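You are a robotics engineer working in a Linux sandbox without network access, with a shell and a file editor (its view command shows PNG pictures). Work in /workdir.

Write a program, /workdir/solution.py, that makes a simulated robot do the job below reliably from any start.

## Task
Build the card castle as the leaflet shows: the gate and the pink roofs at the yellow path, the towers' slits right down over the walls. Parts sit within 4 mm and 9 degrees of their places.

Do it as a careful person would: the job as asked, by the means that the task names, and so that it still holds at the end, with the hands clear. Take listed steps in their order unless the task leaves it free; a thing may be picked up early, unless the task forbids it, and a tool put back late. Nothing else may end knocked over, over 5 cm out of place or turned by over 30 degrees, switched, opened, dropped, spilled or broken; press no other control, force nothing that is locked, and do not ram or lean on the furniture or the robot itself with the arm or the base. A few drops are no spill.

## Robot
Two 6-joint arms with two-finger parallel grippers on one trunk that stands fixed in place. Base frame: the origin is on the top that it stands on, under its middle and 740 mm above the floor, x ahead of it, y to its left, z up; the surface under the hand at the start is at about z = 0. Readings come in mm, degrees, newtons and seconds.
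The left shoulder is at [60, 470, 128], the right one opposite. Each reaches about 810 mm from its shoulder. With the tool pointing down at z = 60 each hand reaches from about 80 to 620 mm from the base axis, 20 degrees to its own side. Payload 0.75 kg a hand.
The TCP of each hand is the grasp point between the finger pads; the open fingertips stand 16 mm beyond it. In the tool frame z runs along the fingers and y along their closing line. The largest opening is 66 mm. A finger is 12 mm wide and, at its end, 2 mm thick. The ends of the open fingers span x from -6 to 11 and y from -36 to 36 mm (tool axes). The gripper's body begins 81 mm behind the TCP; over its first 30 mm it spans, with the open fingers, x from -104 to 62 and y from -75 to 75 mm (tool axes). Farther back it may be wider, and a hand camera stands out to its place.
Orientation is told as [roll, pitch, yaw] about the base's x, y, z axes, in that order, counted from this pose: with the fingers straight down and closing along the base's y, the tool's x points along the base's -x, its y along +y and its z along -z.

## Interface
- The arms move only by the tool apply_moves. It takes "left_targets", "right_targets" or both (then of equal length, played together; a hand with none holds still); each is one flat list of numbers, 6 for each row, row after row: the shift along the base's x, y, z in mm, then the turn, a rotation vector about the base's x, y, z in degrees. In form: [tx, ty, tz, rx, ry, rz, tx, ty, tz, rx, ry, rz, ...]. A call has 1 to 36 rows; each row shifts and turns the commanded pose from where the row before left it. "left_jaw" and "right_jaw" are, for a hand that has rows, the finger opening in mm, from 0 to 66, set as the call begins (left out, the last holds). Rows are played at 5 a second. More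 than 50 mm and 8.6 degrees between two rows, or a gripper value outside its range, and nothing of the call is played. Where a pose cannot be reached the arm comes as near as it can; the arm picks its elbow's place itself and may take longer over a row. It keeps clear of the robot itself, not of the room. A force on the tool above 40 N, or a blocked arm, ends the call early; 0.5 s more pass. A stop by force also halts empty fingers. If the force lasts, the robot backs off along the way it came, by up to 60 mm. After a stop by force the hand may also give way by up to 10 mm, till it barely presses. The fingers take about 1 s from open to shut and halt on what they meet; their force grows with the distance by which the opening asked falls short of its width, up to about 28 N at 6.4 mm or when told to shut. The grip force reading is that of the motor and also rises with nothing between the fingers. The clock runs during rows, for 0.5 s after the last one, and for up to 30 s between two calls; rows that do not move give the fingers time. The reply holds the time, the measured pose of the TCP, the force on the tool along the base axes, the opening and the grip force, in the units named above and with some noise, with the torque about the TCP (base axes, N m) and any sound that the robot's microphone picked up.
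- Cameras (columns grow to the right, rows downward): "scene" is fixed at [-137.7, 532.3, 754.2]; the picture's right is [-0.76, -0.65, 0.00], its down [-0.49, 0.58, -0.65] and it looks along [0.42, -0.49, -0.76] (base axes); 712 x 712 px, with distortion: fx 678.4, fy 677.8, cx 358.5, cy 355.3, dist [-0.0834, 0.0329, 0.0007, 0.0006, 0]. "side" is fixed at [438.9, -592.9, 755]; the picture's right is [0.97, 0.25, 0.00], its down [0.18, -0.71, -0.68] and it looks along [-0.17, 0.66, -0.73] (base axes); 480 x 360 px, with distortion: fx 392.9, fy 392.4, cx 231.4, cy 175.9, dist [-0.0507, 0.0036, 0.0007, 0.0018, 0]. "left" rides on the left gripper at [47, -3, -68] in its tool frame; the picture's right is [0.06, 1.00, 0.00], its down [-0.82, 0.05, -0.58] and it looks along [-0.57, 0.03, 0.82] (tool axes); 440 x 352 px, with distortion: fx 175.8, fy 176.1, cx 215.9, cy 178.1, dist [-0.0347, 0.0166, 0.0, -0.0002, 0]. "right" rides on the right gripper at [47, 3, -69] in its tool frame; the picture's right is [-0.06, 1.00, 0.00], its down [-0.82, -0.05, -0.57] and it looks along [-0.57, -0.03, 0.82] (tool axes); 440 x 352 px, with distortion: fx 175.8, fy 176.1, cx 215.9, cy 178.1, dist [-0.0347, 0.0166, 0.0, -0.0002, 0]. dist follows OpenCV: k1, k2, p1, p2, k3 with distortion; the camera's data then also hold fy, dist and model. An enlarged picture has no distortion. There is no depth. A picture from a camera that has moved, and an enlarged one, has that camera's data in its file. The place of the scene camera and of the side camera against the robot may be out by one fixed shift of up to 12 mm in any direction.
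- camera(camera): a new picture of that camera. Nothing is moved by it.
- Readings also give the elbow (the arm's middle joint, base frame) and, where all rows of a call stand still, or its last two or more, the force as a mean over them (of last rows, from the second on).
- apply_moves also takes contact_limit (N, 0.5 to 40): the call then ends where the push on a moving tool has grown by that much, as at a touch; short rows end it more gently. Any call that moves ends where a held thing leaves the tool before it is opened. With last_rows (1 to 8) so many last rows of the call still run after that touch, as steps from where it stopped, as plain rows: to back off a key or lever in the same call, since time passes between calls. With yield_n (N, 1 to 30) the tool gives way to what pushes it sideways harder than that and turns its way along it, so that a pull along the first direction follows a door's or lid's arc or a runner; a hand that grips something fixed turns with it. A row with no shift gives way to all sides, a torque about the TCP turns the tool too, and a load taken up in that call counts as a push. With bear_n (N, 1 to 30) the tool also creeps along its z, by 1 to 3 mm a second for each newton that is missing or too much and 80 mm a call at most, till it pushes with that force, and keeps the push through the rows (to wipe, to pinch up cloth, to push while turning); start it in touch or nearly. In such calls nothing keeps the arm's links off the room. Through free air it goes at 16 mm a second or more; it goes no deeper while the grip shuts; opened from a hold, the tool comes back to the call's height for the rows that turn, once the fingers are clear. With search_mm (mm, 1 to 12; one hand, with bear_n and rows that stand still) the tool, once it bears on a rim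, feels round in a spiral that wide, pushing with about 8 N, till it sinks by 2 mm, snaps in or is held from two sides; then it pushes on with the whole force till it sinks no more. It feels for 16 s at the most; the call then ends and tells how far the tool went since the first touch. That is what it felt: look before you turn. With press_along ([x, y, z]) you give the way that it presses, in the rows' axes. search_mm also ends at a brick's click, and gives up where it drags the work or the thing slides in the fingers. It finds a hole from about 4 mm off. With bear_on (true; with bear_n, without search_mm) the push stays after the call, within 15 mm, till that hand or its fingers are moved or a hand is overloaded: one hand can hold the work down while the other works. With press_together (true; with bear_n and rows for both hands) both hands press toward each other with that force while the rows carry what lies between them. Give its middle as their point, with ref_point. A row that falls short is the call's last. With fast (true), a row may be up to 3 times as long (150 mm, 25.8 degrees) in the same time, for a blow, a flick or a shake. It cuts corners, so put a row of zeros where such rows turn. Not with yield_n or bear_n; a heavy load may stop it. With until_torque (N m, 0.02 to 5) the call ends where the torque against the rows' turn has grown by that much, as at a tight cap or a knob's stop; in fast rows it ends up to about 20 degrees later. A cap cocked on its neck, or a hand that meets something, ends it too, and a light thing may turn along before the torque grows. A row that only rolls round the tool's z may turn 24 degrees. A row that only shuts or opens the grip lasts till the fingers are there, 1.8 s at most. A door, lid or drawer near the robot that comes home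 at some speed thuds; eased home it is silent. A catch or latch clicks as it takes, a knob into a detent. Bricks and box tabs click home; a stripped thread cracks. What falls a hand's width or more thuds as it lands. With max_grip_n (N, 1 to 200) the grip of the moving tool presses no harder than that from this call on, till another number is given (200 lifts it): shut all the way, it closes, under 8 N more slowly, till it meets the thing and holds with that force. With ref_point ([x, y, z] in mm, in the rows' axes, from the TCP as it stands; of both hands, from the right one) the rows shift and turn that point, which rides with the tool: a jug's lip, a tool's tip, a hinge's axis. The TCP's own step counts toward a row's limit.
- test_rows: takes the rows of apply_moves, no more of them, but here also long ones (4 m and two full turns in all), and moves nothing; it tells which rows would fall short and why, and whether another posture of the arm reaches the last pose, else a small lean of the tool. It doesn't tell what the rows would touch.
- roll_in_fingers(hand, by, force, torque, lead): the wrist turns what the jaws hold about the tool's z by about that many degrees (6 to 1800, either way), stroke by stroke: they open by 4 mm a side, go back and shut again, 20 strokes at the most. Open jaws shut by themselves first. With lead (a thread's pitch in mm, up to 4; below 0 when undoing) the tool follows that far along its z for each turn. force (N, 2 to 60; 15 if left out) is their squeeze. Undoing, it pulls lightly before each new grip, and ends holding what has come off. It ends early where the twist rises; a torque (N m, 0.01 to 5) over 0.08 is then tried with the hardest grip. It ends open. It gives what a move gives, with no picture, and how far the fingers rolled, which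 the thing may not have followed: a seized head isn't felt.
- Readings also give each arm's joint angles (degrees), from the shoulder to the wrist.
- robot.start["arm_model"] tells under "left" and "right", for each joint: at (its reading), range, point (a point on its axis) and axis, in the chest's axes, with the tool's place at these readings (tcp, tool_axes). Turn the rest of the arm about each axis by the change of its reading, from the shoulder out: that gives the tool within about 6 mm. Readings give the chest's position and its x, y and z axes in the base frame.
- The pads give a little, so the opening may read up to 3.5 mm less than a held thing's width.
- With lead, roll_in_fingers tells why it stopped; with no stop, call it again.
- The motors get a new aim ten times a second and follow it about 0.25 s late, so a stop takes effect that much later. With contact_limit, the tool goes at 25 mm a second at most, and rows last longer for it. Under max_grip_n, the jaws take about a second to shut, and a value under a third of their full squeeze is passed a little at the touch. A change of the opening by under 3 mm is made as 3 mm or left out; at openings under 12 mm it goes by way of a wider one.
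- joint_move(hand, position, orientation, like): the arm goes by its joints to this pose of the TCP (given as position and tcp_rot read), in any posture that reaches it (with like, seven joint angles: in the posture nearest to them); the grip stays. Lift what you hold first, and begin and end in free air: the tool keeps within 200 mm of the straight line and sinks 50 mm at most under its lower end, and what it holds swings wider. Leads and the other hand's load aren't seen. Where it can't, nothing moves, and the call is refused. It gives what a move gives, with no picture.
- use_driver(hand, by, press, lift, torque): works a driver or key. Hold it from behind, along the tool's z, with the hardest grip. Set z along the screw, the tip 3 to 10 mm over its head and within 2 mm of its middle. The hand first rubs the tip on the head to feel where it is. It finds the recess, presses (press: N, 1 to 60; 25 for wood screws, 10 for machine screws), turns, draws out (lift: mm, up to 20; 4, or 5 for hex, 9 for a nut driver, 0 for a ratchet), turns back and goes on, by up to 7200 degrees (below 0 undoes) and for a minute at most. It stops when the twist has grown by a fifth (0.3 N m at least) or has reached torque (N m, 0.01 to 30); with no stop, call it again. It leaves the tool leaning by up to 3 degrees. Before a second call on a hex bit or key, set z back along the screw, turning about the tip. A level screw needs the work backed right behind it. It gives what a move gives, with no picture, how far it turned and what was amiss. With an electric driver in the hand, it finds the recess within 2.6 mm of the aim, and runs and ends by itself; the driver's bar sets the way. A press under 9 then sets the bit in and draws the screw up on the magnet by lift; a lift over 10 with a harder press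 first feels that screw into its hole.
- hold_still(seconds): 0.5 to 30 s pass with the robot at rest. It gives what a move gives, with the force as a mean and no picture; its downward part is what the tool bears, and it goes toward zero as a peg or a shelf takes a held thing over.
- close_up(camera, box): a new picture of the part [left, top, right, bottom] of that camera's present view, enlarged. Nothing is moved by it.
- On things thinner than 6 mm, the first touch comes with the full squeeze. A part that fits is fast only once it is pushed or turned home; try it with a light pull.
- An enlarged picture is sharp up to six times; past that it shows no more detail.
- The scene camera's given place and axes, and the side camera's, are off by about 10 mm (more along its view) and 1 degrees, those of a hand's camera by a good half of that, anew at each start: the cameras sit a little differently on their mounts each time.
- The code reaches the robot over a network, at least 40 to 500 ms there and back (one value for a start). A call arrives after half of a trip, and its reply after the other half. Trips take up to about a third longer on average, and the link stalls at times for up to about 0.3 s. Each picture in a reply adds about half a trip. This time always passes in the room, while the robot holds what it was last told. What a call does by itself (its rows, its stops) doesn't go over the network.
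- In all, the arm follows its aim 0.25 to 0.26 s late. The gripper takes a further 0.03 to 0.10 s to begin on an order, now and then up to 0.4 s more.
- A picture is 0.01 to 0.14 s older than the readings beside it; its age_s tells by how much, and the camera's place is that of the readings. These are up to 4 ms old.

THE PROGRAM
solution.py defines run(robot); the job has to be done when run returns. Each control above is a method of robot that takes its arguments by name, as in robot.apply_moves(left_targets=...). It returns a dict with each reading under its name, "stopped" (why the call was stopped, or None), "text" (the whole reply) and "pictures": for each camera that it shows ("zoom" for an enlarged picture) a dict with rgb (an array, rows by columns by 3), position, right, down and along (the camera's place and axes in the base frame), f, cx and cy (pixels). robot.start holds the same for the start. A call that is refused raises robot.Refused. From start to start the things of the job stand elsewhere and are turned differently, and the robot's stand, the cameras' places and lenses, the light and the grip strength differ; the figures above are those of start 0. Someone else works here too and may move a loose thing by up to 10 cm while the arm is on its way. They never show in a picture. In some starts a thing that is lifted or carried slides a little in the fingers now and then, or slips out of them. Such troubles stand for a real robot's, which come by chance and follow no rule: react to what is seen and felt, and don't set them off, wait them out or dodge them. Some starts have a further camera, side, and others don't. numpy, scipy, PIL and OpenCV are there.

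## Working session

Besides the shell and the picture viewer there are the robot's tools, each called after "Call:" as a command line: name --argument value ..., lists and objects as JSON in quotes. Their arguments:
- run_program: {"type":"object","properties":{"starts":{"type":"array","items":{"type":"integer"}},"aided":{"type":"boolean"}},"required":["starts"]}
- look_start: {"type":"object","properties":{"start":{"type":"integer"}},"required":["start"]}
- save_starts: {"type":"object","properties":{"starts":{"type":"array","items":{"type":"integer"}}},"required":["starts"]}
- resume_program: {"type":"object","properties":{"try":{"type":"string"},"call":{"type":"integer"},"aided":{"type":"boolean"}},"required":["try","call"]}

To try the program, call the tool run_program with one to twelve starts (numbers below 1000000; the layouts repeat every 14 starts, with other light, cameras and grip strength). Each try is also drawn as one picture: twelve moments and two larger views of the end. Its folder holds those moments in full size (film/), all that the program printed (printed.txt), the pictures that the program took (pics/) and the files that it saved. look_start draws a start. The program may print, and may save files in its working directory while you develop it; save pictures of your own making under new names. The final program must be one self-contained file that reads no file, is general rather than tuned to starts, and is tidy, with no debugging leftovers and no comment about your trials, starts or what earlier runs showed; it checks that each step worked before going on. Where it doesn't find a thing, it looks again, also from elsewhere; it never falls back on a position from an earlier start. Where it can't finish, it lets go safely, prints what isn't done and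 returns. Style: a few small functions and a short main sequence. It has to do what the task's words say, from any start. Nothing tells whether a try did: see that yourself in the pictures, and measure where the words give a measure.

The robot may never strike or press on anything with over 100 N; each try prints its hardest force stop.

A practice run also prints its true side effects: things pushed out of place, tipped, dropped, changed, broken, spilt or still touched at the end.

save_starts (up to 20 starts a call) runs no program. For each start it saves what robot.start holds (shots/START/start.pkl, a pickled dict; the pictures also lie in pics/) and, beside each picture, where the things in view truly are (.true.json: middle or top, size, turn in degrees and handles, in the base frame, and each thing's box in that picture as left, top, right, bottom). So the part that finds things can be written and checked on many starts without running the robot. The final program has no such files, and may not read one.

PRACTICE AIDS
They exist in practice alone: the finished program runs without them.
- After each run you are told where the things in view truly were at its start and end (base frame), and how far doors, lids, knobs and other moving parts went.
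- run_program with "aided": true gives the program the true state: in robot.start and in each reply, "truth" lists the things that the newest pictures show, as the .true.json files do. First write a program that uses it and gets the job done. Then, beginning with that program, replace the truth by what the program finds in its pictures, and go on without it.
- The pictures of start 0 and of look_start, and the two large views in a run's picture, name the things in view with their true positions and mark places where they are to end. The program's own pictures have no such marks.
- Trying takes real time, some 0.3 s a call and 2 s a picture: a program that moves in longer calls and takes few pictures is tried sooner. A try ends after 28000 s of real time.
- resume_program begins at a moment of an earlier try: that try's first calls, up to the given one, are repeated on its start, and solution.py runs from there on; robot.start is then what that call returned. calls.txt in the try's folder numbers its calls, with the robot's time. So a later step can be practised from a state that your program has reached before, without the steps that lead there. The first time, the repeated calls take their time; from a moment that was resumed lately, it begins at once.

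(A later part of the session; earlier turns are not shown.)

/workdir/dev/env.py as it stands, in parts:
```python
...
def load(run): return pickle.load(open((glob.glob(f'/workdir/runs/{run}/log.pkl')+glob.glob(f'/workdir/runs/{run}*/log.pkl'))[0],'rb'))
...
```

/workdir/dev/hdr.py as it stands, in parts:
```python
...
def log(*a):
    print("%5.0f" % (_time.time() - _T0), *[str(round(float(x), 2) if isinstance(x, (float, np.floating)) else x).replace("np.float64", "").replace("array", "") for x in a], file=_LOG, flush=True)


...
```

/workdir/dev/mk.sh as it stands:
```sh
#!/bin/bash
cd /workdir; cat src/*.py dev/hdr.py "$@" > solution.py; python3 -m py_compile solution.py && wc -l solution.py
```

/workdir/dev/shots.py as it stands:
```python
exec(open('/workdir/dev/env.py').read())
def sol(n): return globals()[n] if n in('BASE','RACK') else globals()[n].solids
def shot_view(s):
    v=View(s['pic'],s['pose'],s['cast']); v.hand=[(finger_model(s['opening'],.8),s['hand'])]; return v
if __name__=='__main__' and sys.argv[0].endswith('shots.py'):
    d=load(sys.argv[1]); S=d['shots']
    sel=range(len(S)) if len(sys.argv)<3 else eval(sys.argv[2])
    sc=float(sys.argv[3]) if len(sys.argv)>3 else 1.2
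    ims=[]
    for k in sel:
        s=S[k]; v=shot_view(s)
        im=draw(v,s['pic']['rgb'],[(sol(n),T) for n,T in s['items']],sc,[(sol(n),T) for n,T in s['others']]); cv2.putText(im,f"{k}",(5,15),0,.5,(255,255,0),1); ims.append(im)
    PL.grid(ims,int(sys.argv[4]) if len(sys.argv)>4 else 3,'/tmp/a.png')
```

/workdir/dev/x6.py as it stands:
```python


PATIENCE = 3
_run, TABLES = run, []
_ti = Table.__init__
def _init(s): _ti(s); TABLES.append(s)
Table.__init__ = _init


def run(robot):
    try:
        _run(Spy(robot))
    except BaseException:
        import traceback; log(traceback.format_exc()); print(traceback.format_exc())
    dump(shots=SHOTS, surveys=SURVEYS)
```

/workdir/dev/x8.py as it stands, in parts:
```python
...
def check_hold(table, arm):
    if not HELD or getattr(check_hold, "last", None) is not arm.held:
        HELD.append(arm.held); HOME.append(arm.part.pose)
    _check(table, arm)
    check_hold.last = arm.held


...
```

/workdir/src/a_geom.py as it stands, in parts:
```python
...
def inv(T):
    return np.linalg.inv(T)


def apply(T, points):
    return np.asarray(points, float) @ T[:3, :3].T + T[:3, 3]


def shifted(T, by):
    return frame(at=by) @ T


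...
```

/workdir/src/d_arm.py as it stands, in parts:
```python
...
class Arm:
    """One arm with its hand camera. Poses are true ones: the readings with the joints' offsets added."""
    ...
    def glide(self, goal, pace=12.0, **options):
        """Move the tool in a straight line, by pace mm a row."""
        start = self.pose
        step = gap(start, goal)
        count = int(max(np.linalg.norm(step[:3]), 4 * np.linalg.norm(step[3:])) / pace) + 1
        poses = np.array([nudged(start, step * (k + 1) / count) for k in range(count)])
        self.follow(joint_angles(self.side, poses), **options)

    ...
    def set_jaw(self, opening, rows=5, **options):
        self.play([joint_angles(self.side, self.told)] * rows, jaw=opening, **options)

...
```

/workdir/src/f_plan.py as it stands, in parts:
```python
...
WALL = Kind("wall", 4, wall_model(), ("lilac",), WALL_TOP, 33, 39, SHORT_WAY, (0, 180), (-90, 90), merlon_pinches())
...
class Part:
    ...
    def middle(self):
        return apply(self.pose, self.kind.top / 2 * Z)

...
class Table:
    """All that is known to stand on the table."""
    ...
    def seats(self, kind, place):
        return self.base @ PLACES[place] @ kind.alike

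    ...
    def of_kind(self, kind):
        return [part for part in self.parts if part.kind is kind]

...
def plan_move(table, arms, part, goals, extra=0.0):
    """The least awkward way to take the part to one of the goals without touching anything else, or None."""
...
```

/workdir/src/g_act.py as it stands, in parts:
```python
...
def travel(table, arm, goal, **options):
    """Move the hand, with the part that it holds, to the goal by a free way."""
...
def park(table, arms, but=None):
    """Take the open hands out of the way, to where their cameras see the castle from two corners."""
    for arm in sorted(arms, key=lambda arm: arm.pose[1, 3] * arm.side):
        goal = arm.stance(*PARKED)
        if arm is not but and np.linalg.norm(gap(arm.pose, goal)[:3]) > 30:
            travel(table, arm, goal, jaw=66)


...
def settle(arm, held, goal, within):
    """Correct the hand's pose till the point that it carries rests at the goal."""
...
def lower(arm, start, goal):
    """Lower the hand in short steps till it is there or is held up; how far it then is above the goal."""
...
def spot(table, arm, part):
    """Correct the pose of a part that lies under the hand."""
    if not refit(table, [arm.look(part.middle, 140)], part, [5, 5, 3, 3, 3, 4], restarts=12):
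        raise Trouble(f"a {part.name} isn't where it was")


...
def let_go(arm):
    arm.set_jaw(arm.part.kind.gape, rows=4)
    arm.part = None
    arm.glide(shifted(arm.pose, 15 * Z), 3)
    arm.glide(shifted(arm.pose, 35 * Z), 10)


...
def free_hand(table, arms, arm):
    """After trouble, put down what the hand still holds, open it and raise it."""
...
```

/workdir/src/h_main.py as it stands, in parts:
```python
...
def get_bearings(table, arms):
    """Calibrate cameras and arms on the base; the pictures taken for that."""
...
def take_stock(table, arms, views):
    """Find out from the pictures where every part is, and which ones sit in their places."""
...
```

Call:
run_program --starts '[17,25,26,13]' --aided true

```text
start 17: the program ran to its end; ended at 757 s after 393 calls; force stops 0; side effects: none; picture: runs/023_start17/film.png
truly, at the start (base frame, mm): castle base middle [201.0, -26.0, 10.0], turned -92.0 degrees; gate wall middle [44.0, 218.0, 38.0], turned -93.0 degrees; slit tower middle [201.0, 281.0, 54.0], turned -106.0 degrees; pink tower roof middle [36.0, -179.0, 39.0], turned -73.0 degrees; castle wall middle [89.0, 216.0, 38.0], turned -93.0 degrees; slit tower middle [209.0, 144.0, 54.0], turned 170.0 degrees; pink tower roof middle [142.0, -301.0, 39.0], turned 83.0 degrees; castle wall middle [134.0, 214.0, 38.0], turned -93.0 degrees; slit tower middle [248.0, -195.0, 54.0], turned 52.0 degrees; blue tower roof middle [26.0, -288.0, 39.0], turned -60.0 degrees; castle wall middle [-1.0, 220.0, 38.0], turned -93.0 degrees; slit tower middle [273.0, -325.0, 54.0], turned 22.0 degrees; blue tower roof middle [152.0, -215.0, 39.0], turned 83.0 degrees; castle leaflet middle [443.0, -65.0, 133.0], turned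 -90.0 degrees; wall board middle [114.0, 215.0, 10.0], turned -93.0 degrees; tower board middle [147.0, -258.0, 3.0], turned -97.0 degrees
truly, at the end (base frame, mm): castle base middle [201.0, -26.0, 10.0], turned -92.0 degrees; gate wall middle [44.0, 219.0, 38.0], turned -93.0 degrees; slit tower middle [197.0, 281.0, 54.0], turned -106.0 degrees; pink tower roof middle [36.0, -179.0, 39.0], turned -73.0 degrees; castle wall middle [89.0, 216.0, 38.0], turned -93.0 degrees; slit tower middle [209.0, 147.0, 54.0], turned 170.0 degrees; pink tower roof middle [142.0, -301.0, 39.0], turned 83.0 degrees; castle wall middle [134.0, 214.0, 38.0], turned -93.0 degrees; slit tower middle [234.0, -191.0, 54.0], turned 49.0 degrees; blue tower roof middle [26.0, -288.0, 39.0], turned -60.0 degrees; castle wall middle [-1.0, 221.0, 38.0], turned -93.0 degrees; slit tower middle [271.0, -325.0, 54.0], turned 22.0 degrees; blue tower roof middle [152.0, -215.0, 39.0], turned 83.0 degrees; tower board middle [147.0, -258.0, 3.0], turned -97.0 degrees; castle leaflet middle [443.0, -65.0, 133.0], turned -90.0 degrees; wall board middle [114.0, 215.0, 10.0], turned -93.0 degrees

start 25: the program ran to its end; ended at 751 s after 344 calls; force stops 0; side effects: none; picture: runs/023_start25/film.png
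truly, at the start (base frame, mm): castle base middle [173.0, -42.0, 10.0], turned 85.0 degrees; gate wall middle [38.0, 201.0, 38.0], turned -90.0 degrees; slit tower middle [190.0, 285.0, 54.0], turned 29.0 degrees; pink tower roof middle [7.0, -256.0, 39.0], turned -172.0 degrees; castle wall middle [83.0, 201.0, 38.0], turned -90.0 degrees; slit tower middle [204.0, 159.0, 54.0], turned 110.0 degrees; pink tower roof middle [104.0, -298.0, 39.0], turned 89.0 degrees; castle wall middle [128.0, 202.0, 38.0], turned -90.0 degrees; slit tower middle [212.0, -204.0, 54.0], turned -147.0 degrees; blue tower roof middle [2.0, -330.0, 39.0], turned 5.0 degrees; castle wall middle [-7.0, 201.0, 38.0], turned -90.0 degrees; slit tower middle [168.0, -290.0, 54.0], turned -5.0 degrees; blue tower roof middle [105.0, -212.0, 39.0], turned 89.0 degrees; coin chute middle [330.0, -695.0, 46.0], turned 180.0 degrees; tower board middle [104.0, -255.0, 3.0], turned -91.0 degrees; castle leaflet middle [422.0, -80.0, 133.0], turned -86.0 degrees
truly, at the end (base frame, mm): castle base middle [173.0, -42.0, 10.0], turned 85.0 degrees; gate wall middle [38.0, 201.0, 38.0], turned -90.0 degrees; slit tower middle [187.0, 286.0, 54.0], turned 28.0 degrees; pink tower roof middle [7.0, -256.0, 39.0], turned -172.0 degrees; castle wall middle [83.0, 202.0, 38.0], turned -90.0 degrees; slit tower middle [205.0, 161.0, 54.0], turned 107.0 degrees; pink tower roof middle [104.0, -298.0, 39.0], turned 89.0 degrees; castle wall middle [128.0, 202.0, 38.0], turned -90.0 degrees; slit tower middle [212.0, -211.0, 54.0], turned -148.0 degrees; blue tower roof middle [2.0, -330.0, 39.0], turned 5.0 degrees; castle wall middle [-7.0, 201.0, 38.0], turned -90.0 degrees; slit tower middle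 [168.0, -295.0, 54.0], turned -4.0 degrees; blue tower roof middle [105.0, -212.0, 39.0], turned 89.0 degrees; wall board middle [108.0, 202.0, 10.0], turned -90.0 degrees; castle leaflet middle [422.0, -80.0, 133.0], turned -86.0 degrees; tower board middle [104.0, -255.0, 3.0], turned -91.0 degrees

start 26: the program ran to its end; ended at 969 s after 450 calls; force stops 0; side effects: none; picture: runs/023_start26/film.png
truly, at the start (base frame, mm): castle base middle [160.0, 20.0, 10.0], turned -90.0 degrees; gate wall middle [51.0, 239.0, 38.0], turned -85.0 degrees; slit tower middle [228.0, 409.0, 22.0], turned -163.0 degrees; pink tower roof middle [44.0, -112.0, 36.0], turned 4.0 degrees; castle wall middle [95.0, 243.0, 38.0], turned -85.0 degrees; slit tower middle [227.0, 173.0, 54.0], turned 120.0 degrees; pink tower roof middle [125.0, -253.0, 39.0], turned 90.0 degrees; castle wall middle [140.0, 247.0, 38.0], turned -85.0 degrees; slit tower middle [198.0, -82.0, 34.0], turned 173.0 degrees; blue tower roof middle [4.0, -257.0, 39.0], turned -32.0 degrees; castle wall middle [6.0, 235.0, 38.0], turned -85.0 degrees; slit tower middle [251.0, -370.0, 22.0], turned 22.0 degrees; blue tower roof middle [125.0, -167.0, 39.0], turned 90.0 degrees; coin chute middle [330.0, -645.0, 46.0], turned 180.0 degrees; tower board middle [125.0, -210.0, 3.0], turned -90.0 degrees; castle leaflet middle [432.0, 4.0, 133.0], turned -105.0 degrees
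truly, at the end (base frame, mm): castle base middle [160.0, 20.0, 10.0], turned -90.0 degrees; gate wall middle [50.0, 239.0, 38.0], turned -85.0 degrees; slit tower middle [228.0, 409.0, 22.0], turned -163.0 degrees; pink tower roof middle [44.0, -112.0, 36.0], turned 4.0 degrees; castle wall middle [95.0, 243.0, 38.0], turned -85.0 degrees; slit tower middle [310.0, 258.0, 48.0], turned 89.0 degrees; pink tower roof middle [125.0, -253.0, 39.0], turned 90.0 degrees; castle wall middle [140.0, 247.0, 38.0], turned -85.0 degrees; slit tower middle [202.0, -83.0, 34.0], turned -179.0 degrees; blue tower roof middle [4.0, -257.0, 39.0], turned -32.0 degrees; castle wall middle [6.0, 235.0, 38.0], turned -85.0 degrees; slit tower middle [251.0, -370.0, 22.0], turned 22.0 degrees; blue tower roof middle [125.0, -167.0, 39.0], turned 90.0 degrees; wall board middle [120.0, 245.0, 10.0], turned -85.0 degrees; castle leaflet middle [432.0, 4.0, 133.0], turned -105.0 degrees; tower board middle [125.0, -210.0, 3.0], turned -90.0 degrees

start 13: the program ran to its end; ended at 589 s after 321 calls; force stops 0; side effects: none; picture: runs/023_start13/film.png
truly, at the start (base frame, mm): castle base middle [184.0, -36.0, 10.0], turned -91.0 degrees; gate wall middle [56.0, 208.0, 38.0], turned -92.0 degrees; slit tower middle [219.0, 276.0, 54.0], turned 19.0 degrees; pink tower roof middle [22.0, -195.0, 39.0], turned -159.0 degrees; castle wall middle [101.0, 206.0, 38.0], turned -92.0 degrees; slit tower middle [360.0, 99.0, 22.0], turned 29.0 degrees; pink tower roof middle [134.0, -275.0, 39.0], turned 173.0 degrees; castle wall middle [146.0, 204.0, 38.0], turned -92.0 degrees; slit tower middle [212.0, -214.0, 54.0], turned -17.0 degrees; blue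 tower roof middle [3.0, -309.0, 39.0], turned -45.0 degrees; castle wall middle [11.0, 210.0, 38.0], turned -92.0 degrees; slit tower middle [255.0, -325.0, 54.0], turned 166.0 degrees; blue tower roof middle [134.0, -193.0, 39.0], turned -53.0 degrees; coin chute middle [330.0, -695.0, 46.0], turned 180.0 degrees; tower board middle [135.0, -256.0, 3.0], turned -88.0 degrees; castle leaflet middle [509.0, -66.0, 133.0], turned -84.0 degrees
truly, at the end (base frame, mm): castle base middle [184.0, -36.0, 10.0], turned -91.0 degrees; gate wall middle [56.0, 208.0, 38.0], turned -92.0 degrees; slit tower middle [221.0, 275.0, 54.0], turned 19.0 degrees; pink tower roof middle [22.0, -195.0, 39.0], turned -159.0 degrees; castle wall middle [101.0, 206.0, 38.0], turned -92.0 degrees; slit tower middle [360.0, 99.0, 22.0], turned 29.0 degrees; pink tower roof middle [134.0, -275.0, 39.0], turned 173.0 degrees; castle wall middle [146.0, 204.0, 38.0], turned -92.0 degrees; slit tower middle [207.0, -215.0, 54.0], turned -17.0 degrees; blue tower roof middle [3.0, -309.0, 39.0], turned -45.0 degrees; castle wall middle [11.0, 210.0, 38.0], turned -92.0 degrees; slit tower middle [255.0, -325.0, 54.0], turned 166.0 degrees; blue tower roof middle [134.0, -193.0, 39.0], turned -53.0 degrees; tower board middle [135.0, -256.0, 3.0], turned -88.0 degrees; wall board middle [126.0, 205.0, 10.0], turned -92.0 degrees; castle leaflet middle [509.0, -66.0, 133.0], turned -84.0 degrees
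```

```bash
cd /workdir; for s in 17 25 26 13; do echo == $s; grep -hE "SLIDE|!!|Error" runs/023_start$s/log.txt | cut -c7-110 | paste - - | sed 's/  */ /g'; done
```

```text
== 17
SLIDE lift [-0.93 -1.26 -0.13 -0.07 -0.12 0.28]	!! TROUBLE stopped in row 6 (right hand): the held thing left the tool; the commanded pose is now the me
SLIDE lift [ 0.84 0.78 -0.18 -0.56 -0.32 0.04]	SLIDE carry [-0.94 0.68 -0.13 0.51 -0.47 -0.02]
SLIDE lift [ 0.66 -0.95 -0.74 -0.14 -0.15 0.03]	SLIDE carry [-1.12 -0.82 -0.92 -0.2 0.28 0.21]
SLIDE lift [ 1.39 -0.18 -0.8 -0.02 0.02 0.2 ]	SLIDE carry [-0.66 1.26 -0.83 0.08 -0.04 -0.02]
SLIDE lift [ 0.7 -0.86 -0.39 0.1 0.05 0.13]	SLIDE carry [-1.13 -0.29 -0.47 -0.05 -0.08 -0.08]
SLIDE lift [ 0.06 0.68 -0.52 -0.61 -0.31 -0.06]	SLIDE carry [-0.67 -0.1 -0.62 0.58 -0.61 -0.08]
SLIDE lift [-1.29 -1.47 -0.73 -0.17 -0.07 -0.23]	SLIDE carry [-1.91 0.98 -0.72 -0.09 0.22 -0.08]
SLIDE lift [ 1.1 -0.11 -0.28 0.64 -0.51 0.23]	SLIDE carry [ 0.1 1.03 -1.75 0.06 0.25 -4.37]
== 25
SLIDE lift [-0.77 0.22 -0.46 0.1 -0.28 -0.37]	SLIDE carry [-0.18 -0.63 -0.27 0.21 0.08 -0.44]
SLIDE lift [-1.12 -0.81 -0.89 -0.37 -0.3 0.8 ]	SLIDE carry [-1.42 -0.05 -0.76 -0.47 0.2 0.96]
SLIDE lift [-1.19 -0.45 -1.47 0.08 -0.09 -0.05]	SLIDE carry [ 1.57 0.17 -0.62 0.29 -0.15 0.29]
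SLIDE lift [-0.3 -0.29 -1.44 -0.06 -0.42 -0.62]	SLIDE carry [-0.78 -0.28 -0.72 -0.82 0.57 -0.25]
SLIDE lift [-0.9 -0.11 -0.58 0.44 -0.43 -0.36]	SLIDE carry [ 0.14 -0.8 -0.36 0.32 0.38 -0.31]
SLIDE lift [-0.94 0.08 -0.84 0.02 -0.28 0.65]	SLIDE carry [-0.66 0.44 -0.77 -0.23 -0.1 0.75]
SLIDE lift [-2.33 -0.58 -0.01 0.49 -0.68 1.79]	SLIDE carry [ 2.3 -0.58 -0.55 0.5 -0.11 -0.15]
SLIDE lift [ 0.8 -0.25 -1.61 0.93 -0.44 -0.44]	SLIDE carry [ 0.35 -0.73 -0.99 0.11 -0.12 0.09]
== 26
SLIDE lift [ 0.8 -0.06 -0.48 -0.45 -0.44 1.13]	SLIDE carry [-0.55 0.37 -0.55 0.5 0.05 1.6 ]
SLIDE lift [-0.42 -0.92 -0.19 -0.39 -0.22 -0.35]	SLIDE carry [-0.62 0.87 -0.42 0.1 0.26 -0.43]
SLIDE lift [-0.13 0.23 -0.18 0.36 0.07 0.32]	!! TROUBLE the tower has slipped
SLIDE lift [ 0.63 -0.62 -0.49 -0.1 -0.11 0.31]	SLIDE carry [ 0.6 0.56 -0.73 0.16 -0.1 0.25]
SLIDE lift [-0.15 -0.16 -0.94 0.08 0.15 -0.18]	SLIDE carry [ 0.16 0.14 -1.04 -0.19 -0.32 -0.38]
SLIDE lift [-0.32 -0.44 -0.34 -0.07 0.07 -1.14]	SLIDE carry [-0.38 0.34 -0.22 0.13 -0. -1.09]
SLIDE lift [ 0.56 1.12 -0.42 -0.05 0.27 -0.57]	!! TROUBLE the tower has slipped
SLIDE lift [ 1.05 0.1 -0.53 -0.08 -0.22 0.54]	SLIDE carry [-0.12 1.06 -0.72 0.29 -0.05 0.58]
== 13
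SLIDE lift [ 1.62 -0.36 -0.63 0.04 -0.36 -0.02]	SLIDE carry [ 0.21 -1.66 -0.76 -0.42 -0.16 -0.11]
SLIDE lift [ 0.89 0.73 -0.14 0.46 -0.15 0.1 ]	SLIDE carry [-0.78 -0.93 -0.22 -0.44 0.03 0.1 ]
SLIDE lift [-1.14 0.08 -0.18 0.2 -0.15 0.29]	SLIDE carry [-0.65 -0.78 -0.18 0.2 0.27 0.37]
SLIDE lift [ 0.73 0.41 -0.66 0.19 -0.15 0.13]	SLIDE carry [-0.56 -0.82 -0.69 -0.37 0.14 0.24]
SLIDE lift [ 0.57 0.22 -0.24 0.49 0.39 -0.15]	SLIDE carry [-0.42 0.41 -0.27 -0.62 0.42 0.02]
SLIDE lift [-0.82 -0.58 0.25 0.55 0.15 0.17]	SLIDE carry [-0.92 -0.21 0.33 0.55 -0. 0.41]
SLIDE lift [ 0.13 -0.74 -0.72 0.03 -0.09 -0.38]	SLIDE carry [ 0.51 0.34 -0.77 0.14 0.24 -0.34]
SLIDE lift [-0.28 0.97 -0.37 0.16 -0.09 -0.63]	SLIDE carry [-0.03 1.12 -0.53 0.28 -0.38 -4.2 ]
```

```bash
cd /workdir; grep -B4 -A6 "!! TROUBLE" runs/023_start26/log.txt | cut -c1-140; grep -A14 "!! TROUBLE" runs/023_start17/log.txt | cut -c1-140 | grep -v known
```

```text
  208 refit tower [ 0.    0.    0.    0.   -0.01  0.18] 0.74 [212] #34
  208 SLIDE lift [-0.13  0.23 -0.18  0.36  0.07  0.32]
  210 refit tower [ 3.68  2.22  0.6   1.44 -2.3   0.83] 0.15 [40] #35
  214 refit tower [  4.     2.96 -11.94   0.8   -2.64   0.65] 0.21 [1, 9, 5] #36
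  214 !! TROUBLE the tower has slipped
  226 refit tower [-3.11  1.05 -0.03 -1.11  2.04  0.  ] 0.16 [47] #37
  229 refit tower [-3.29  2.47 -6.57 -1.    1.98 -0.02] 0.22 [0, 1, 6] #38
  239 base [-1.53 -2.56  0.16 -0.03  0.28 -0.01] 0.86 532 #39
  239 base [-0.06 -0.09 -0.1  -0.01  0.03 -0.01] 0.87 532 #40
  239 base [-1.1   3.58  0.9   0.1  -0.19  0.04] 0.86 512 #41
  269 base again [ 1.24  2.26 -0.21  0.1   0.1   0.01] 0.84
--
  363 refit tower [ 0.    0.02 -0.01  0.02 -0.   -0.02] 0.78 [228] #78
  363 SLIDE lift [ 0.56  1.12 -0.42 -0.05  0.27 -0.57]
  366 refit tower [-0.26 -2.6   0.66 -1.21  0.65  0.69] 0.23 [50] #79
  369 refit tower [-0.26 -2.6   0.66 -1.21  0.65  0.69] 0.23 [3, 1, 7] #80
  369 !! TROUBLE the tower has slipped
  380 refit tower [-2.06  0.43  0.37 -0.22  1.17 -0.76] 0.25 [71] #81
  383 refit tower [-2.06  0.43  0.37 -0.22  1.17 -0.76] 0.25 [3, 13, 9] #82
  391 base [-1.85 -2.17  0.45 -0.09 -0.07 -0.02] 0.85 530 #83
  392 base [-0.03 -0.05 -0.04 -0.01  0.    0.  ] 0.86 532 #84
  392 base [-0.02  3.42  0.73  0.04 -0.26 -0.04] 0.86 518 #85
  421 base again [ 2.    2.6  -0.2  -0.07  0.03  0.03] 0.85
  144 !! TROUBLE stopped in row 6 (right hand): the held thing left the tool; the commanded pose is now the measured one
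  148 base [-0.32 -0.9   1.44  0.03  0.04  0.04] 0.79 464 #16
  148 base [ 0.02  0.04  0.03  0.   -0.01  0.01] 0.8 465 #17
  148 base [-0.6   0.78 -0.08  0.07  0.41  0.07] 0.87 503 #18
  172 base again [ 0.46  0.97 -1.35 -0.02  0.11 -0.03] 0.9
  172 survey 1
```

```bash
cd /workdir; python3 dev/shots.py 023_start26 "[34,35,37,78,79,81]" 1.1
```

```text
(no output)
```

View /tmp/a.png

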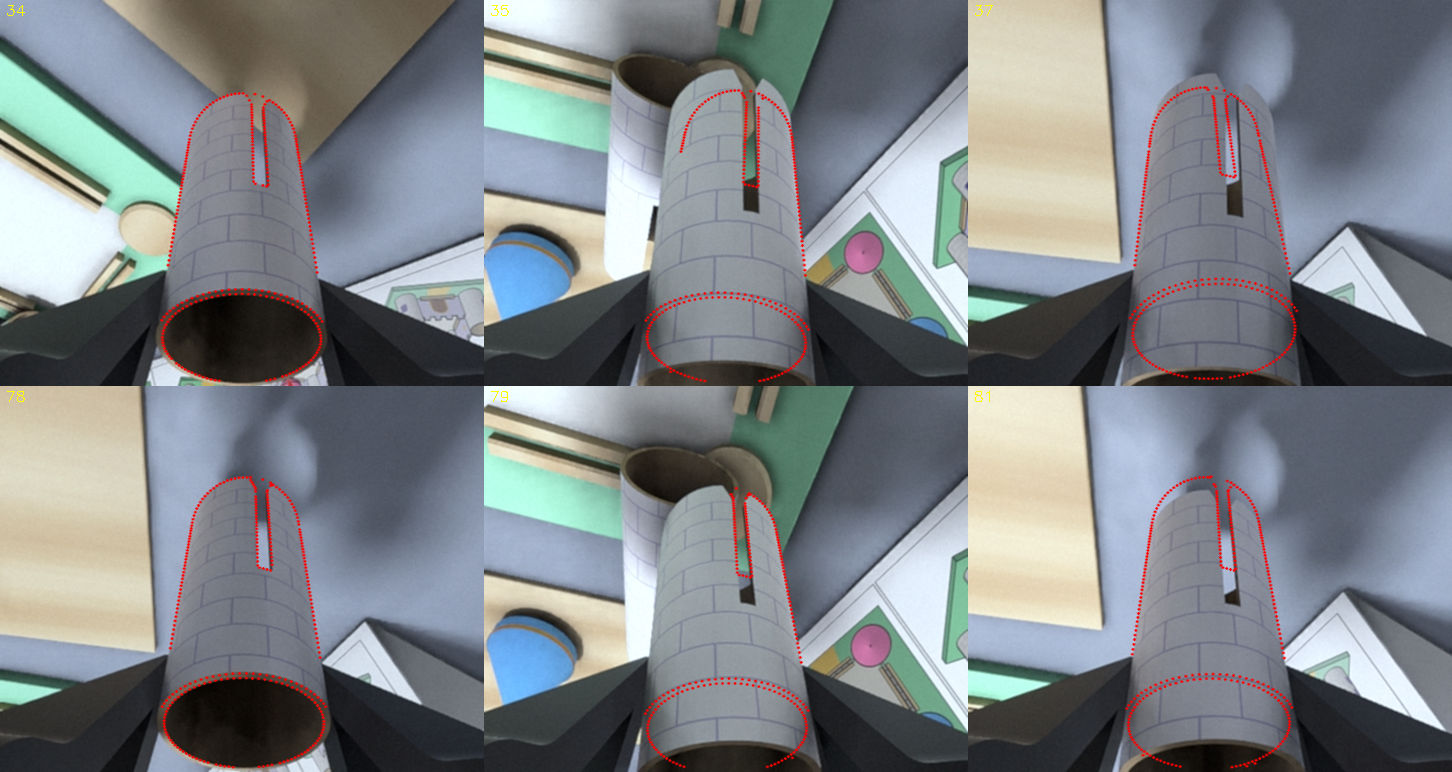

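```bash
cd /workdir; cat > dev/x9.py <<'EOF'


def _walls(robot):
    global GRIP
    table, arms = Table(), [Arm(robot, name) for name in ("left", "right")]
    take_stock(table, arms, get_bearings(table, arms))
    walls = sorted(table.of_kind(WALL), key=lambda p: p.middle[0])
    for n in range(18):
        deeper, GRIP = [(3, 6), (0, 6), (3, 12)][n % 3]
        if not walls:
            break
        part = walls[n % len(walls)]
        try:
            move = plan_move(table, arms, part, table.seats(WALL, 2))
            arm, grasp = move.arm, shifted(move.grasp, -deeper * Z)
            park(table, arms, but=arm)
            travel(table, arm, shifted(part.pose @ grasp, 55 * Z), jaw=part.kind.gape)
            spot(table, arm, part)
            arm.glide(shifted(part.pose @ grasp, 12 * Z), 8)
            settle(arm, inv(grasp), shifted(part.pose, 12 * Z), 1.5)
            spot(table, arm, part)
            settle(arm, inv(grasp), shifted(part.pose, 10 * Z), 1.5)
            lower(arm, shifted(part.pose @ grasp, 10 * Z), part.pose @ grasp)
            arm.set_jaw(0, rows=8, max_grip_n=GRIP)
            arm.part, arm.held, home = part, inv(arm.pose) @ part.pose, part.pose
            out = []
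            for step in (0, 18, 30, None, "far"):
                if step is None:
                    robot.hold_still(seconds=2)
                elif step == "far":
                    here = arm.pose
                    travel(table, arm, shifted(move.goal, 30 * Z) @ inv(arm.held))
                    travel(table, arm, here)
                elif step:
                    arm.glide(shifted(arm.pose, step * Z), 3 if step == 18 else 8)
                check_hold(table, arm)
                tip = apply(inv(arm.held), [3.5, 0, 16])
                out.append("(%.1f %.1f)%.0fN" % (tip[1], 64 - tip[2], arm.grip))
                log("   HOLD", n, step, out[-1])
            log("GRASP", n, deeper, GRIP, round(part.middle[0]), round(np.degrees(np.arctan2(move.grasp[2, 0], -move.grasp[2, 2]))), *out)
            arm.glide(shifted(home, 14 * Z) @ inv(arm.held), 6)
            settle(arm, arm.held, shifted(home, 12 * Z), 0.8)
            lower(arm, shifted(home, 12 * Z) @ inv(arm.held), home @ inv(arm.held))
            part.pose = home
            let_go(arm)
        except (Trouble, robot.Refused) as trouble:
            log("!! TROUBLE", n, deeper, GRIP, trouble)
            walls.remove(part)
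            for arm in arms:
                with contextlib.suppress(Trouble, robot.Refused):
                    free_hand(table, arms, arm)


_run = _walls
EOF
dev/mk.sh dev/x6.py dev/x9.py
```

```text
1803 solution.py
```

Call:
run_program --starts '[25,26]'

```text
start 25: the program ran to its end; ended at 739 s after 395 calls; force stops 4, the hardest at 44 N; side effects: ca wall2 is still touched; picture: runs/024_start25/film.png
truly, at the start (base frame, mm): castle base middle [173.0, -42.0, 10.0], turned 85.0 degrees; gate wall middle [38.0, 201.0, 38.0], turned -90.0 degrees; slit tower middle [190.0, 285.0, 54.0], turned 29.0 degrees; pink tower roof middle [7.0, -256.0, 39.0], turned -172.0 degrees; castle wall middle [83.0, 201.0, 38.0], turned -90.0 degrees; slit tower middle [204.0, 159.0, 54.0], turned 110.0 degrees; pink tower roof middle [104.0, -298.0, 39.0], turned 89.0 degrees; castle wall middle [128.0, 202.0, 38.0], turned -90.0 degrees; slit tower middle [212.0, -204.0, 54.0], turned -147.0 degrees; blue tower roof middle [2.0, -330.0, 39.0], turned 5.0 degrees; castle wall middle [-7.0, 201.0, 38.0], turned -90.0 degrees; slit tower middle [168.0, -290.0, 54.0], turned -5.0 degrees; blue tower roof middle [105.0, -212.0, 39.0], turned 89.0 degrees; coin chute middle [330.0, -695.0, 46.0], turned 180.0 degrees; tower board middle [104.0, -255.0, 3.0], turned -91.0 degrees; castle leaflet middle [422.0, -80.0, 133.0], turned -86.0 degrees
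truly, at the end (base frame, mm): castle base middle [173.0, -42.0, 10.0], turned 85.0 degrees; gate wall middle [36.0, 204.0, 38.0], turned -89.0 degrees; slit tower middle [157.0, 346.0, 25.0], turned -10.0 degrees; pink tower roof middle [7.0, -256.0, 39.0], turned -172.0 degrees; castle wall middle [81.0, 207.0, 38.0], turned -89.0 degrees; slit tower middle [202.0, 162.0, 54.0], turned 111.0 degrees; pink tower roof middle [104.0, -298.0, 39.0], turned 89.0 degrees; castle wall middle [124.0, 204.0, 52.0], turned -87.0 degrees; slit tower middle [212.0, -204.0, 54.0], turned -147.0 degrees; blue tower roof middle [2.0, -330.0, 39.0], turned 5.0 degrees; castle wall middle [179.0, 380.0, 2.0], turned 67.0 degrees; slit tower middle [168.0, -290.0, 54.0], turned -5.0 degrees; blue tower roof middle [105.0, -212.0, 39.0], turned 89.0 degrees; wall board middle [106.0, 203.0, 10.0], turned -89.0 degrees; castle leaflet middle [422.0, -80.0, 133.0], turned -86.0 degrees; tower board middle [104.0, -255.0, 3.0], turned -91.0 degrees
Traceback (most recent call last):
  File "solution.py", line 1746, in run
    _run(Spy(robot))
    ~~~~^^^^^^^^^^^^
  File "solution.py", line 1764, in _walls
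    arm, grasp = move.arm, shifted(move.grasp, -deeper * Z)
                 ^^^^^^^^
AttributeError: 'NoneType' object has no attribute 'arm'

start 26: the program ran to its end; ended at 421 s after 204 calls; force stops 3, the hardest at 44 N; side effects: ca wall1 is still touched; picture: runs/024_start26/film.png
truly, at the start (base frame, mm): castle base middle [160.0, 20.0, 10.0], turned -90.0 degrees; gate wall middle [51.0, 239.0, 38.0], turned -85.0 degrees; slit tower middle [228.0, 409.0, 22.0], turned -163.0 degrees; pink tower roof middle [44.0, -112.0, 36.0], turned 4.0 degrees; castle wall middle [95.0, 243.0, 38.0], turned -85.0 degrees; slit tower middle [227.0, 173.0, 54.0], turned 120.0 degrees; pink tower roof middle [125.0, -253.0, 39.0], turned 90.0 degrees; castle wall middle [140.0, 247.0, 38.0], turned -85.0 degrees; slit tower middle [198.0, -82.0, 34.0], turned 173.0 degrees; blue tower roof middle [4.0, -257.0, 39.0], turned -32.0 degrees; castle wall middle [6.0, 235.0, 38.0], turned -85.0 degrees; slit tower middle [251.0, -370.0, 22.0], turned 22.0 degrees; blue tower roof middle [125.0, -167.0, 39.0], turned 90.0 degrees; coin chute middle [330.0, -645.0, 46.0], turned 180.0 degrees; tower board middle [125.0, -210.0, 3.0], turned -90.0 degrees; castle leaflet middle [432.0, 4.0, 133.0], turned -105.0 degrees
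truly, at the end (base frame, mm): castle base middle [160.0, 20.0, 10.0], turned -90.0 degrees; gate wall middle [50.0, 238.0, 38.0], turned -85.0 degrees; slit tower middle [228.0, 409.0, 22.0], turned -163.0 degrees; pink tower roof middle [44.0, -112.0, 36.0], turned 4.0 degrees; castle wall middle [95.0, 237.0, 52.0], turned -84.0 degrees; slit tower middle [226.0, 172.0, 54.0], turned 120.0 degrees; pink tower roof middle [125.0, -253.0, 39.0], turned 90.0 degrees; castle wall middle [140.0, 246.0, 38.0], turned -85.0 degrees; slit tower middle [198.0, -82.0, 34.0], turned 173.0 degrees; blue tower roof middle [4.0, -257.0, 39.0], turned -32.0 degrees; castle wall middle [207.0, 264.0, 8.0], turned 119.0 degrees; slit tower middle [251.0, -370.0, 22.0], turned 22.0 degrees; blue tower roof middle [125.0, -167.0, 39.0], turned 90.0 degrees; wall board middle [120.0, 244.0, 10.0], turned -85.0 degrees; tower board middle [125.0, -210.0, 3.0], turned -90.0 degrees; castle leaflet middle [432.0, 4.0, 133.0], turned -105.0 degrees
Traceback (most recent call last):
  File "solution.py", line 1746, in run
    _run(Spy(robot))
    ~~~~^^^^^^^^^^^^
  File "solution.py", line 1764, in _walls
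    arm, grasp = move.arm, shifted(move.grasp, -deeper * Z)
                 ^^^^^^^^
AttributeError: 'NoneType' object has no attribute 'arm'
```

```bash
cd /workdir; for s in 25 26; do echo == $s; grep -hE -B1 "GRASP|!!|Error" runs/024_start$s/log.txt | grep -v -- "^--" | grep -v " far " | cut -c7-130; done
```

```text
== 25
GRASP 0 3 6 -6 -45 (1.1 8.7)6N (0.8 8.8)6N (1.2 8.7)6N (1.2 8.7)6N (1.3 8.7)6N
!! TROUBLE 0 3 6 stopped in row 6 (left hand): the force on the tool passed its limit at 40 N (the readings are from after t
GRASP 1 0 6 83 -30 (-1.3 6.7)7N (-1.4 6.6)6N (-1.3 6.6)6N (-1.3 6.6)6N (-1.3 6.6)6N
GRASP 2 3 12 128 -25 (0.3 8.2)12N (0.2 8.2)11N (0.2 8.2)11N (0.2 8.2)11N (0.2 8.2)11N
GRASP 3 3 6 36 -30 (-0.5 7.9)5N (-0.5 7.8)5N (-0.5 7.8)5N (-0.5 7.8)5N (-0.5 7.8)5N
GRASP 4 0 6 83 -30 (-1.8 4.5)6N (-1.8 4.5)6N (-1.7 4.4)6N (-1.7 4.4)6N (-1.7 4.4)6N
GRASP 5 3 12 126 -30 (-0.8 7.8)11N (-0.8 7.7)11N (-0.7 7.7)11N (-0.7 7.7)11N (-0.7 7.6)11N
GRASP 6 3 6 36 -30 (0.7 8.6)6N (0.7 8.5)5N (0.8 8.4)5N (0.7 8.5)5N (0.8 8.4)5N
!! TROUBLE 6 3 6 stopped in row 4 (left hand): the force on the tool passed its limit at 40 N (the readings are from after t
GRASP 7 0 6 124 -30 (-1.2 6.0)7N (-1.2 5.9)6N (-1.2 5.9)7N (-1.2 5.9)7N (-1.2 5.9)7N
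!! TROUBLE 7 0 6 stopped in row 5 (left hand): the force on the tool passed its limit at 44 N (the readings are from after t
           ^^^^^^^^
uteError: 'NoneType' object has no attribute 'arm'
== 26
GRASP 0 3 6 0 -40 (0.8 8.9)6N (1.2 8.7)6N (1.2 8.7)5N (1.2 8.8)5N (1.2 8.7)6N
!! TROUBLE 0 3 6 stopped in row 4 (left hand): the force on the tool passed its limit at 40 N (the readings are from after t
GRASP 1 0 6 91 -20 (-1.2 5.1)6N (-1.1 5.0)6N (-1.2 5.0)6N (-1.2 5.0)6N (-1.2 5.0)5N
!! TROUBLE 1 0 6 stopped in row 2 (left hand): the force on the tool passed its limit at 43 N (the readings are from after t
           ^^^^^^^^
uteError: 'NoneType' object has no attribute 'arm'
```

```bash
cd /workdir; sed -n 128,138p runs/022_start26/calls.txt | cut -c1-200; python3 - <<'EOF'
exec(open('/workdir/dev/env.py').read())
d=load('022_start26')
for k in (131,132,133): print({a:(np.round(np.reshape(b,(-1,6)),2) if 'targets' in a else b) for a,b in d['rec'][k][1].items()})
print([kw for n,kw,r in d['rec'][120:131] if n=='close_up'])
EOF
```

```text
128 298.2 s apply_moves
129 299.4 s apply_moves
130 300.6 s apply_moves
131 301.8 s apply_moves
132 304.7 s apply_moves
133 306.9 s apply_moves
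134 308.6 s apply_moves
135 310.2 s apply_moves
136 313.6 s apply_moves
137 315.0 s apply_moves
138 315.9 s apply_moves
{'max_grip_n': 6, 'left_jaw': 0.0, 'left_targets': array([[-0.,  0.,  0., -0.,  0.,  0.],
       [ 0.,  0.,  0.,  0.,  0.,  0.],
       [ 0.,  0.,  0.,  0.,  0.,  0.],
       [ 0.,  0.,  0.,  0.,  0.,  0.],
       [ 0.,  0.,  0.,  0.,  0.,  0.],
       [ 0.,  0.,  0.,  0.,  0.,  0.],
       [ 0.,  0.,  0.,  0.,  0.,  0.],
       [ 0.,  0.,  0.,  0.,  0.,  0.]])}
{'left_targets': array([[ 0.82, -1.59,  5.93, -0.56, -0.28, -0.04],
       [ 0.02,  0.05,  2.57,  0.01, -0.01,  0.02],
       [ 0.02,  0.05,  2.57,  0.01, -0.01,  0.02],
       [ 0.01,  0.04,  2.57,  0.01, -0.01,  0.02],
       [ 0.01,  0.04,  2.57,  0.01, -0.01,  0.02],
       [ 0.01,  0.04,  2.57,  0.01, -0.01,  0.02],
       [ 0.01,  0.04,  2.57,  0.01, -0.01,  0.02]])}
{'left_targets': array([[ 0.73,  0.77,  7.21,  0.26, -0.26,  0.2 ],
       [ 0.  ,  0.18,  7.52,  0.02, -0.04,  0.07],
       [-0.  ,  0.18,  7.52,  0.02, -0.03,  0.07],
       [-0.01,  0.18,  7.52,  0.02, -0.03,  0.07]])}
[{'camera': 'right', 'box': [123, 18, 296, 158]}, {'camera': 'left', 'box': [130, 4, 311, 150]}, {'camera': 'left', 'box': [105, 18, 333, 201]}]
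```

```bash
cd /workdir; cat > solution.py <<'EOF'
import numpy as np, cv2
def run(robot):
    ims=[]
    def snap():
        ims.append(robot.close_up(camera="left", box=[150,90,290,202])["pictures"]["zoom"]["rgb"])
    snap()
    for k in range(11):
        r=robot.apply_moves(left_targets=[0,0,2.2,0,0,0]*2)
        print(k,r["time"],r["left_position"],r["left_gripper_width"],r["left_grip_force"],r["stopped"]); snap()
    cv2.imwrite("strip.png",np.vstack([np.hstack(ims[i:i+4]) for i in (0,4,8)])[...,::-1])
EOF
```

```text
(no output)
```

Call:
resume_program --try "022_start26" --call 132 --aided true

```text
start 26: the program ran to its end; ended at 323 s after 23 calls; force stops 0; side effects: none; picture: runs/025_start26/film.png
truly, at the start (base frame, mm): castle base middle [160.0, 20.0, 10.0], turned -90.0 degrees; gate wall middle [51.0, 239.0, 38.0], turned -85.0 degrees; slit tower middle [228.0, 409.0, 22.0], turned -163.0 degrees; pink tower roof middle [44.0, -112.0, 36.0], turned 4.0 degrees; castle wall middle [95.0, 243.0, 38.0], turned -85.0 degrees; slit tower middle [227.0, 173.0, 54.0], turned 120.0 degrees; pink tower roof middle [125.0, -253.0, 39.0], turned 90.0 degrees; castle wall middle [140.0, 247.0, 38.0], turned -85.0 degrees; slit tower middle [198.0, -82.0, 34.0], turned 173.0 degrees; blue tower roof middle [4.0, -257.0, 39.0], turned -32.0 degrees; castle wall middle [6.0, 235.0, 38.0], turned -85.0 degrees; slit tower middle [251.0, -370.0, 22.0], turned 22.0 degrees; blue tower roof middle [125.0, -167.0, 39.0], turned 90.0 degrees; coin chute middle [330.0, -645.0, 46.0], turned 180.0 degrees; tower board middle [125.0, -210.0, 3.0], turned -90.0 degrees; castle leaflet middle [432.0, 4.0, 133.0], turned -105.0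 degrees
truly, at the end (base frame, mm): castle base middle [160.0, 20.0, 10.0], turned -90.0 degrees; gate wall middle [51.0, 239.0, 38.0], turned -85.0 degrees; slit tower middle [228.0, 409.0, 22.0], turned -163.0 degrees; pink tower roof middle [44.0, -112.0, 36.0], turned 4.0 degrees; castle wall middle [94.0, 247.0, 38.0], turned -85.0 degrees; slit tower middle [227.0, 173.0, 54.0], turned 120.0 degrees; pink tower roof middle [125.0, -253.0, 39.0], turned 90.0 degrees; castle wall middle [140.0, 247.0, 38.0], turned -85.0 degrees; slit tower middle [198.0, -82.0, 34.0], turned 173.0 degrees; blue tower roof middle [4.0, -257.0, 39.0], turned -32.0 degrees; castle wall middle [6.0, 235.0, 38.0], turned -85.0 degrees; slit tower middle [251.0, -370.0, 22.0], turned 22.0 degrees; blue tower roof middle [125.0, -167.0, 39.0], turned 90.0 degrees; wall board middle [120.0, 245.0, 10.0], turned -85.0 degrees; tower board middle [125.0, -210.0, 3.0], turned -90.0 degrees; castle leaflet middle [432.0, 4.0, 133.0], turned -105.0 degrees
0 306.2 [100.2, 248.3, 80.2] 32.7 5.4 None
1 307.9 [99.3, 249.8, 83.3] 32.7 5.6 None
2 309.4 [99.5, 249.4, 87.4] 32.7 4.9 None
3 310.9 [99.8, 249.0, 91.6] 32.7 5.1 None
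4 312.4 [99.9, 249.4, 96.2] 32.7 5.5 None
5 314.5 [99.7, 249.8, 101.3] 21.3 0.1 stopped in row 2 (left hand): the held thing left the tool; the commanded pose is now the measured one
6 316.0 [99.4, 251.1, 102.8] 0.9 0.1 None
7 317.6 [99.4, 250.9, 105.6] 0.9 0.0 None
8 319.2 [99.2, 251.3, 110.4] 0.9 0.0 None
9 320.8 [99.4, 251.1, 114.3] 0.9 0.0 None
10 322.4 [99.4, 250.9, 119.0] 0.9 0.1 None
```

View /workdir/runs/025_start26/strip.png

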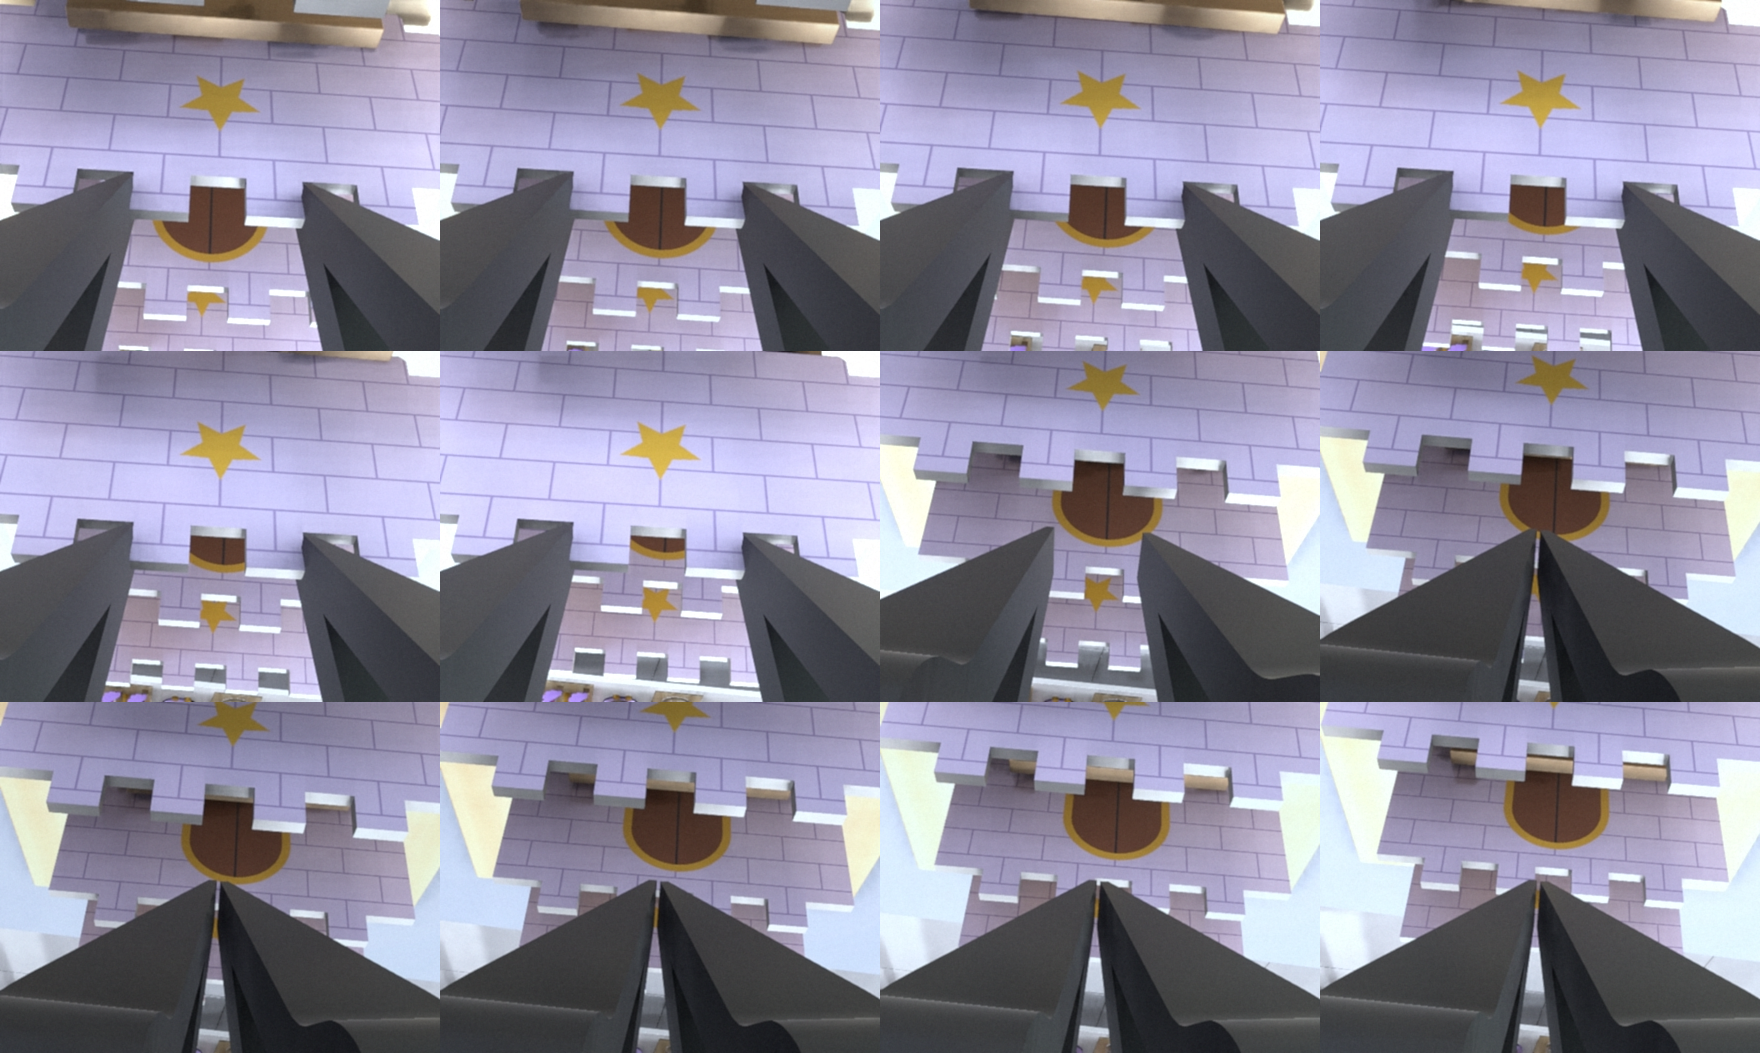

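```bash
cd /workdir; cat > solution.py <<'EOF'
import numpy as np, cv2
def run(robot):
    ims=[]
    def snap():
        ims.append(cv2.resize(robot.close_up(camera="left", box=[150,90,290,202])["pictures"]["zoom"]["rgb"],(330,264)))
    r=robot.apply_moves(left_targets=[0,0,-3.6,0,0,0]+[0]*42,left_jaw=0,max_grip_n=6)
    print(r["time"],r["left_position"],r["left_gripper_width"],r["left_grip_force"],r["stopped"])
    snap()
    for k in range(7):
        r=robot.apply_moves(left_targets=[0,0,4,0,0,0]*2)
        print(k,r["time"],r["left_position"],r["left_gripper_width"],r["left_grip_force"],r["stopped"]); snap()
    cv2.imwrite("strip.png",np.vstack([np.hstack(ims[i:i+4]) for i in (0,4)])[...,::-1])
EOF
```

```text
(no output)
```

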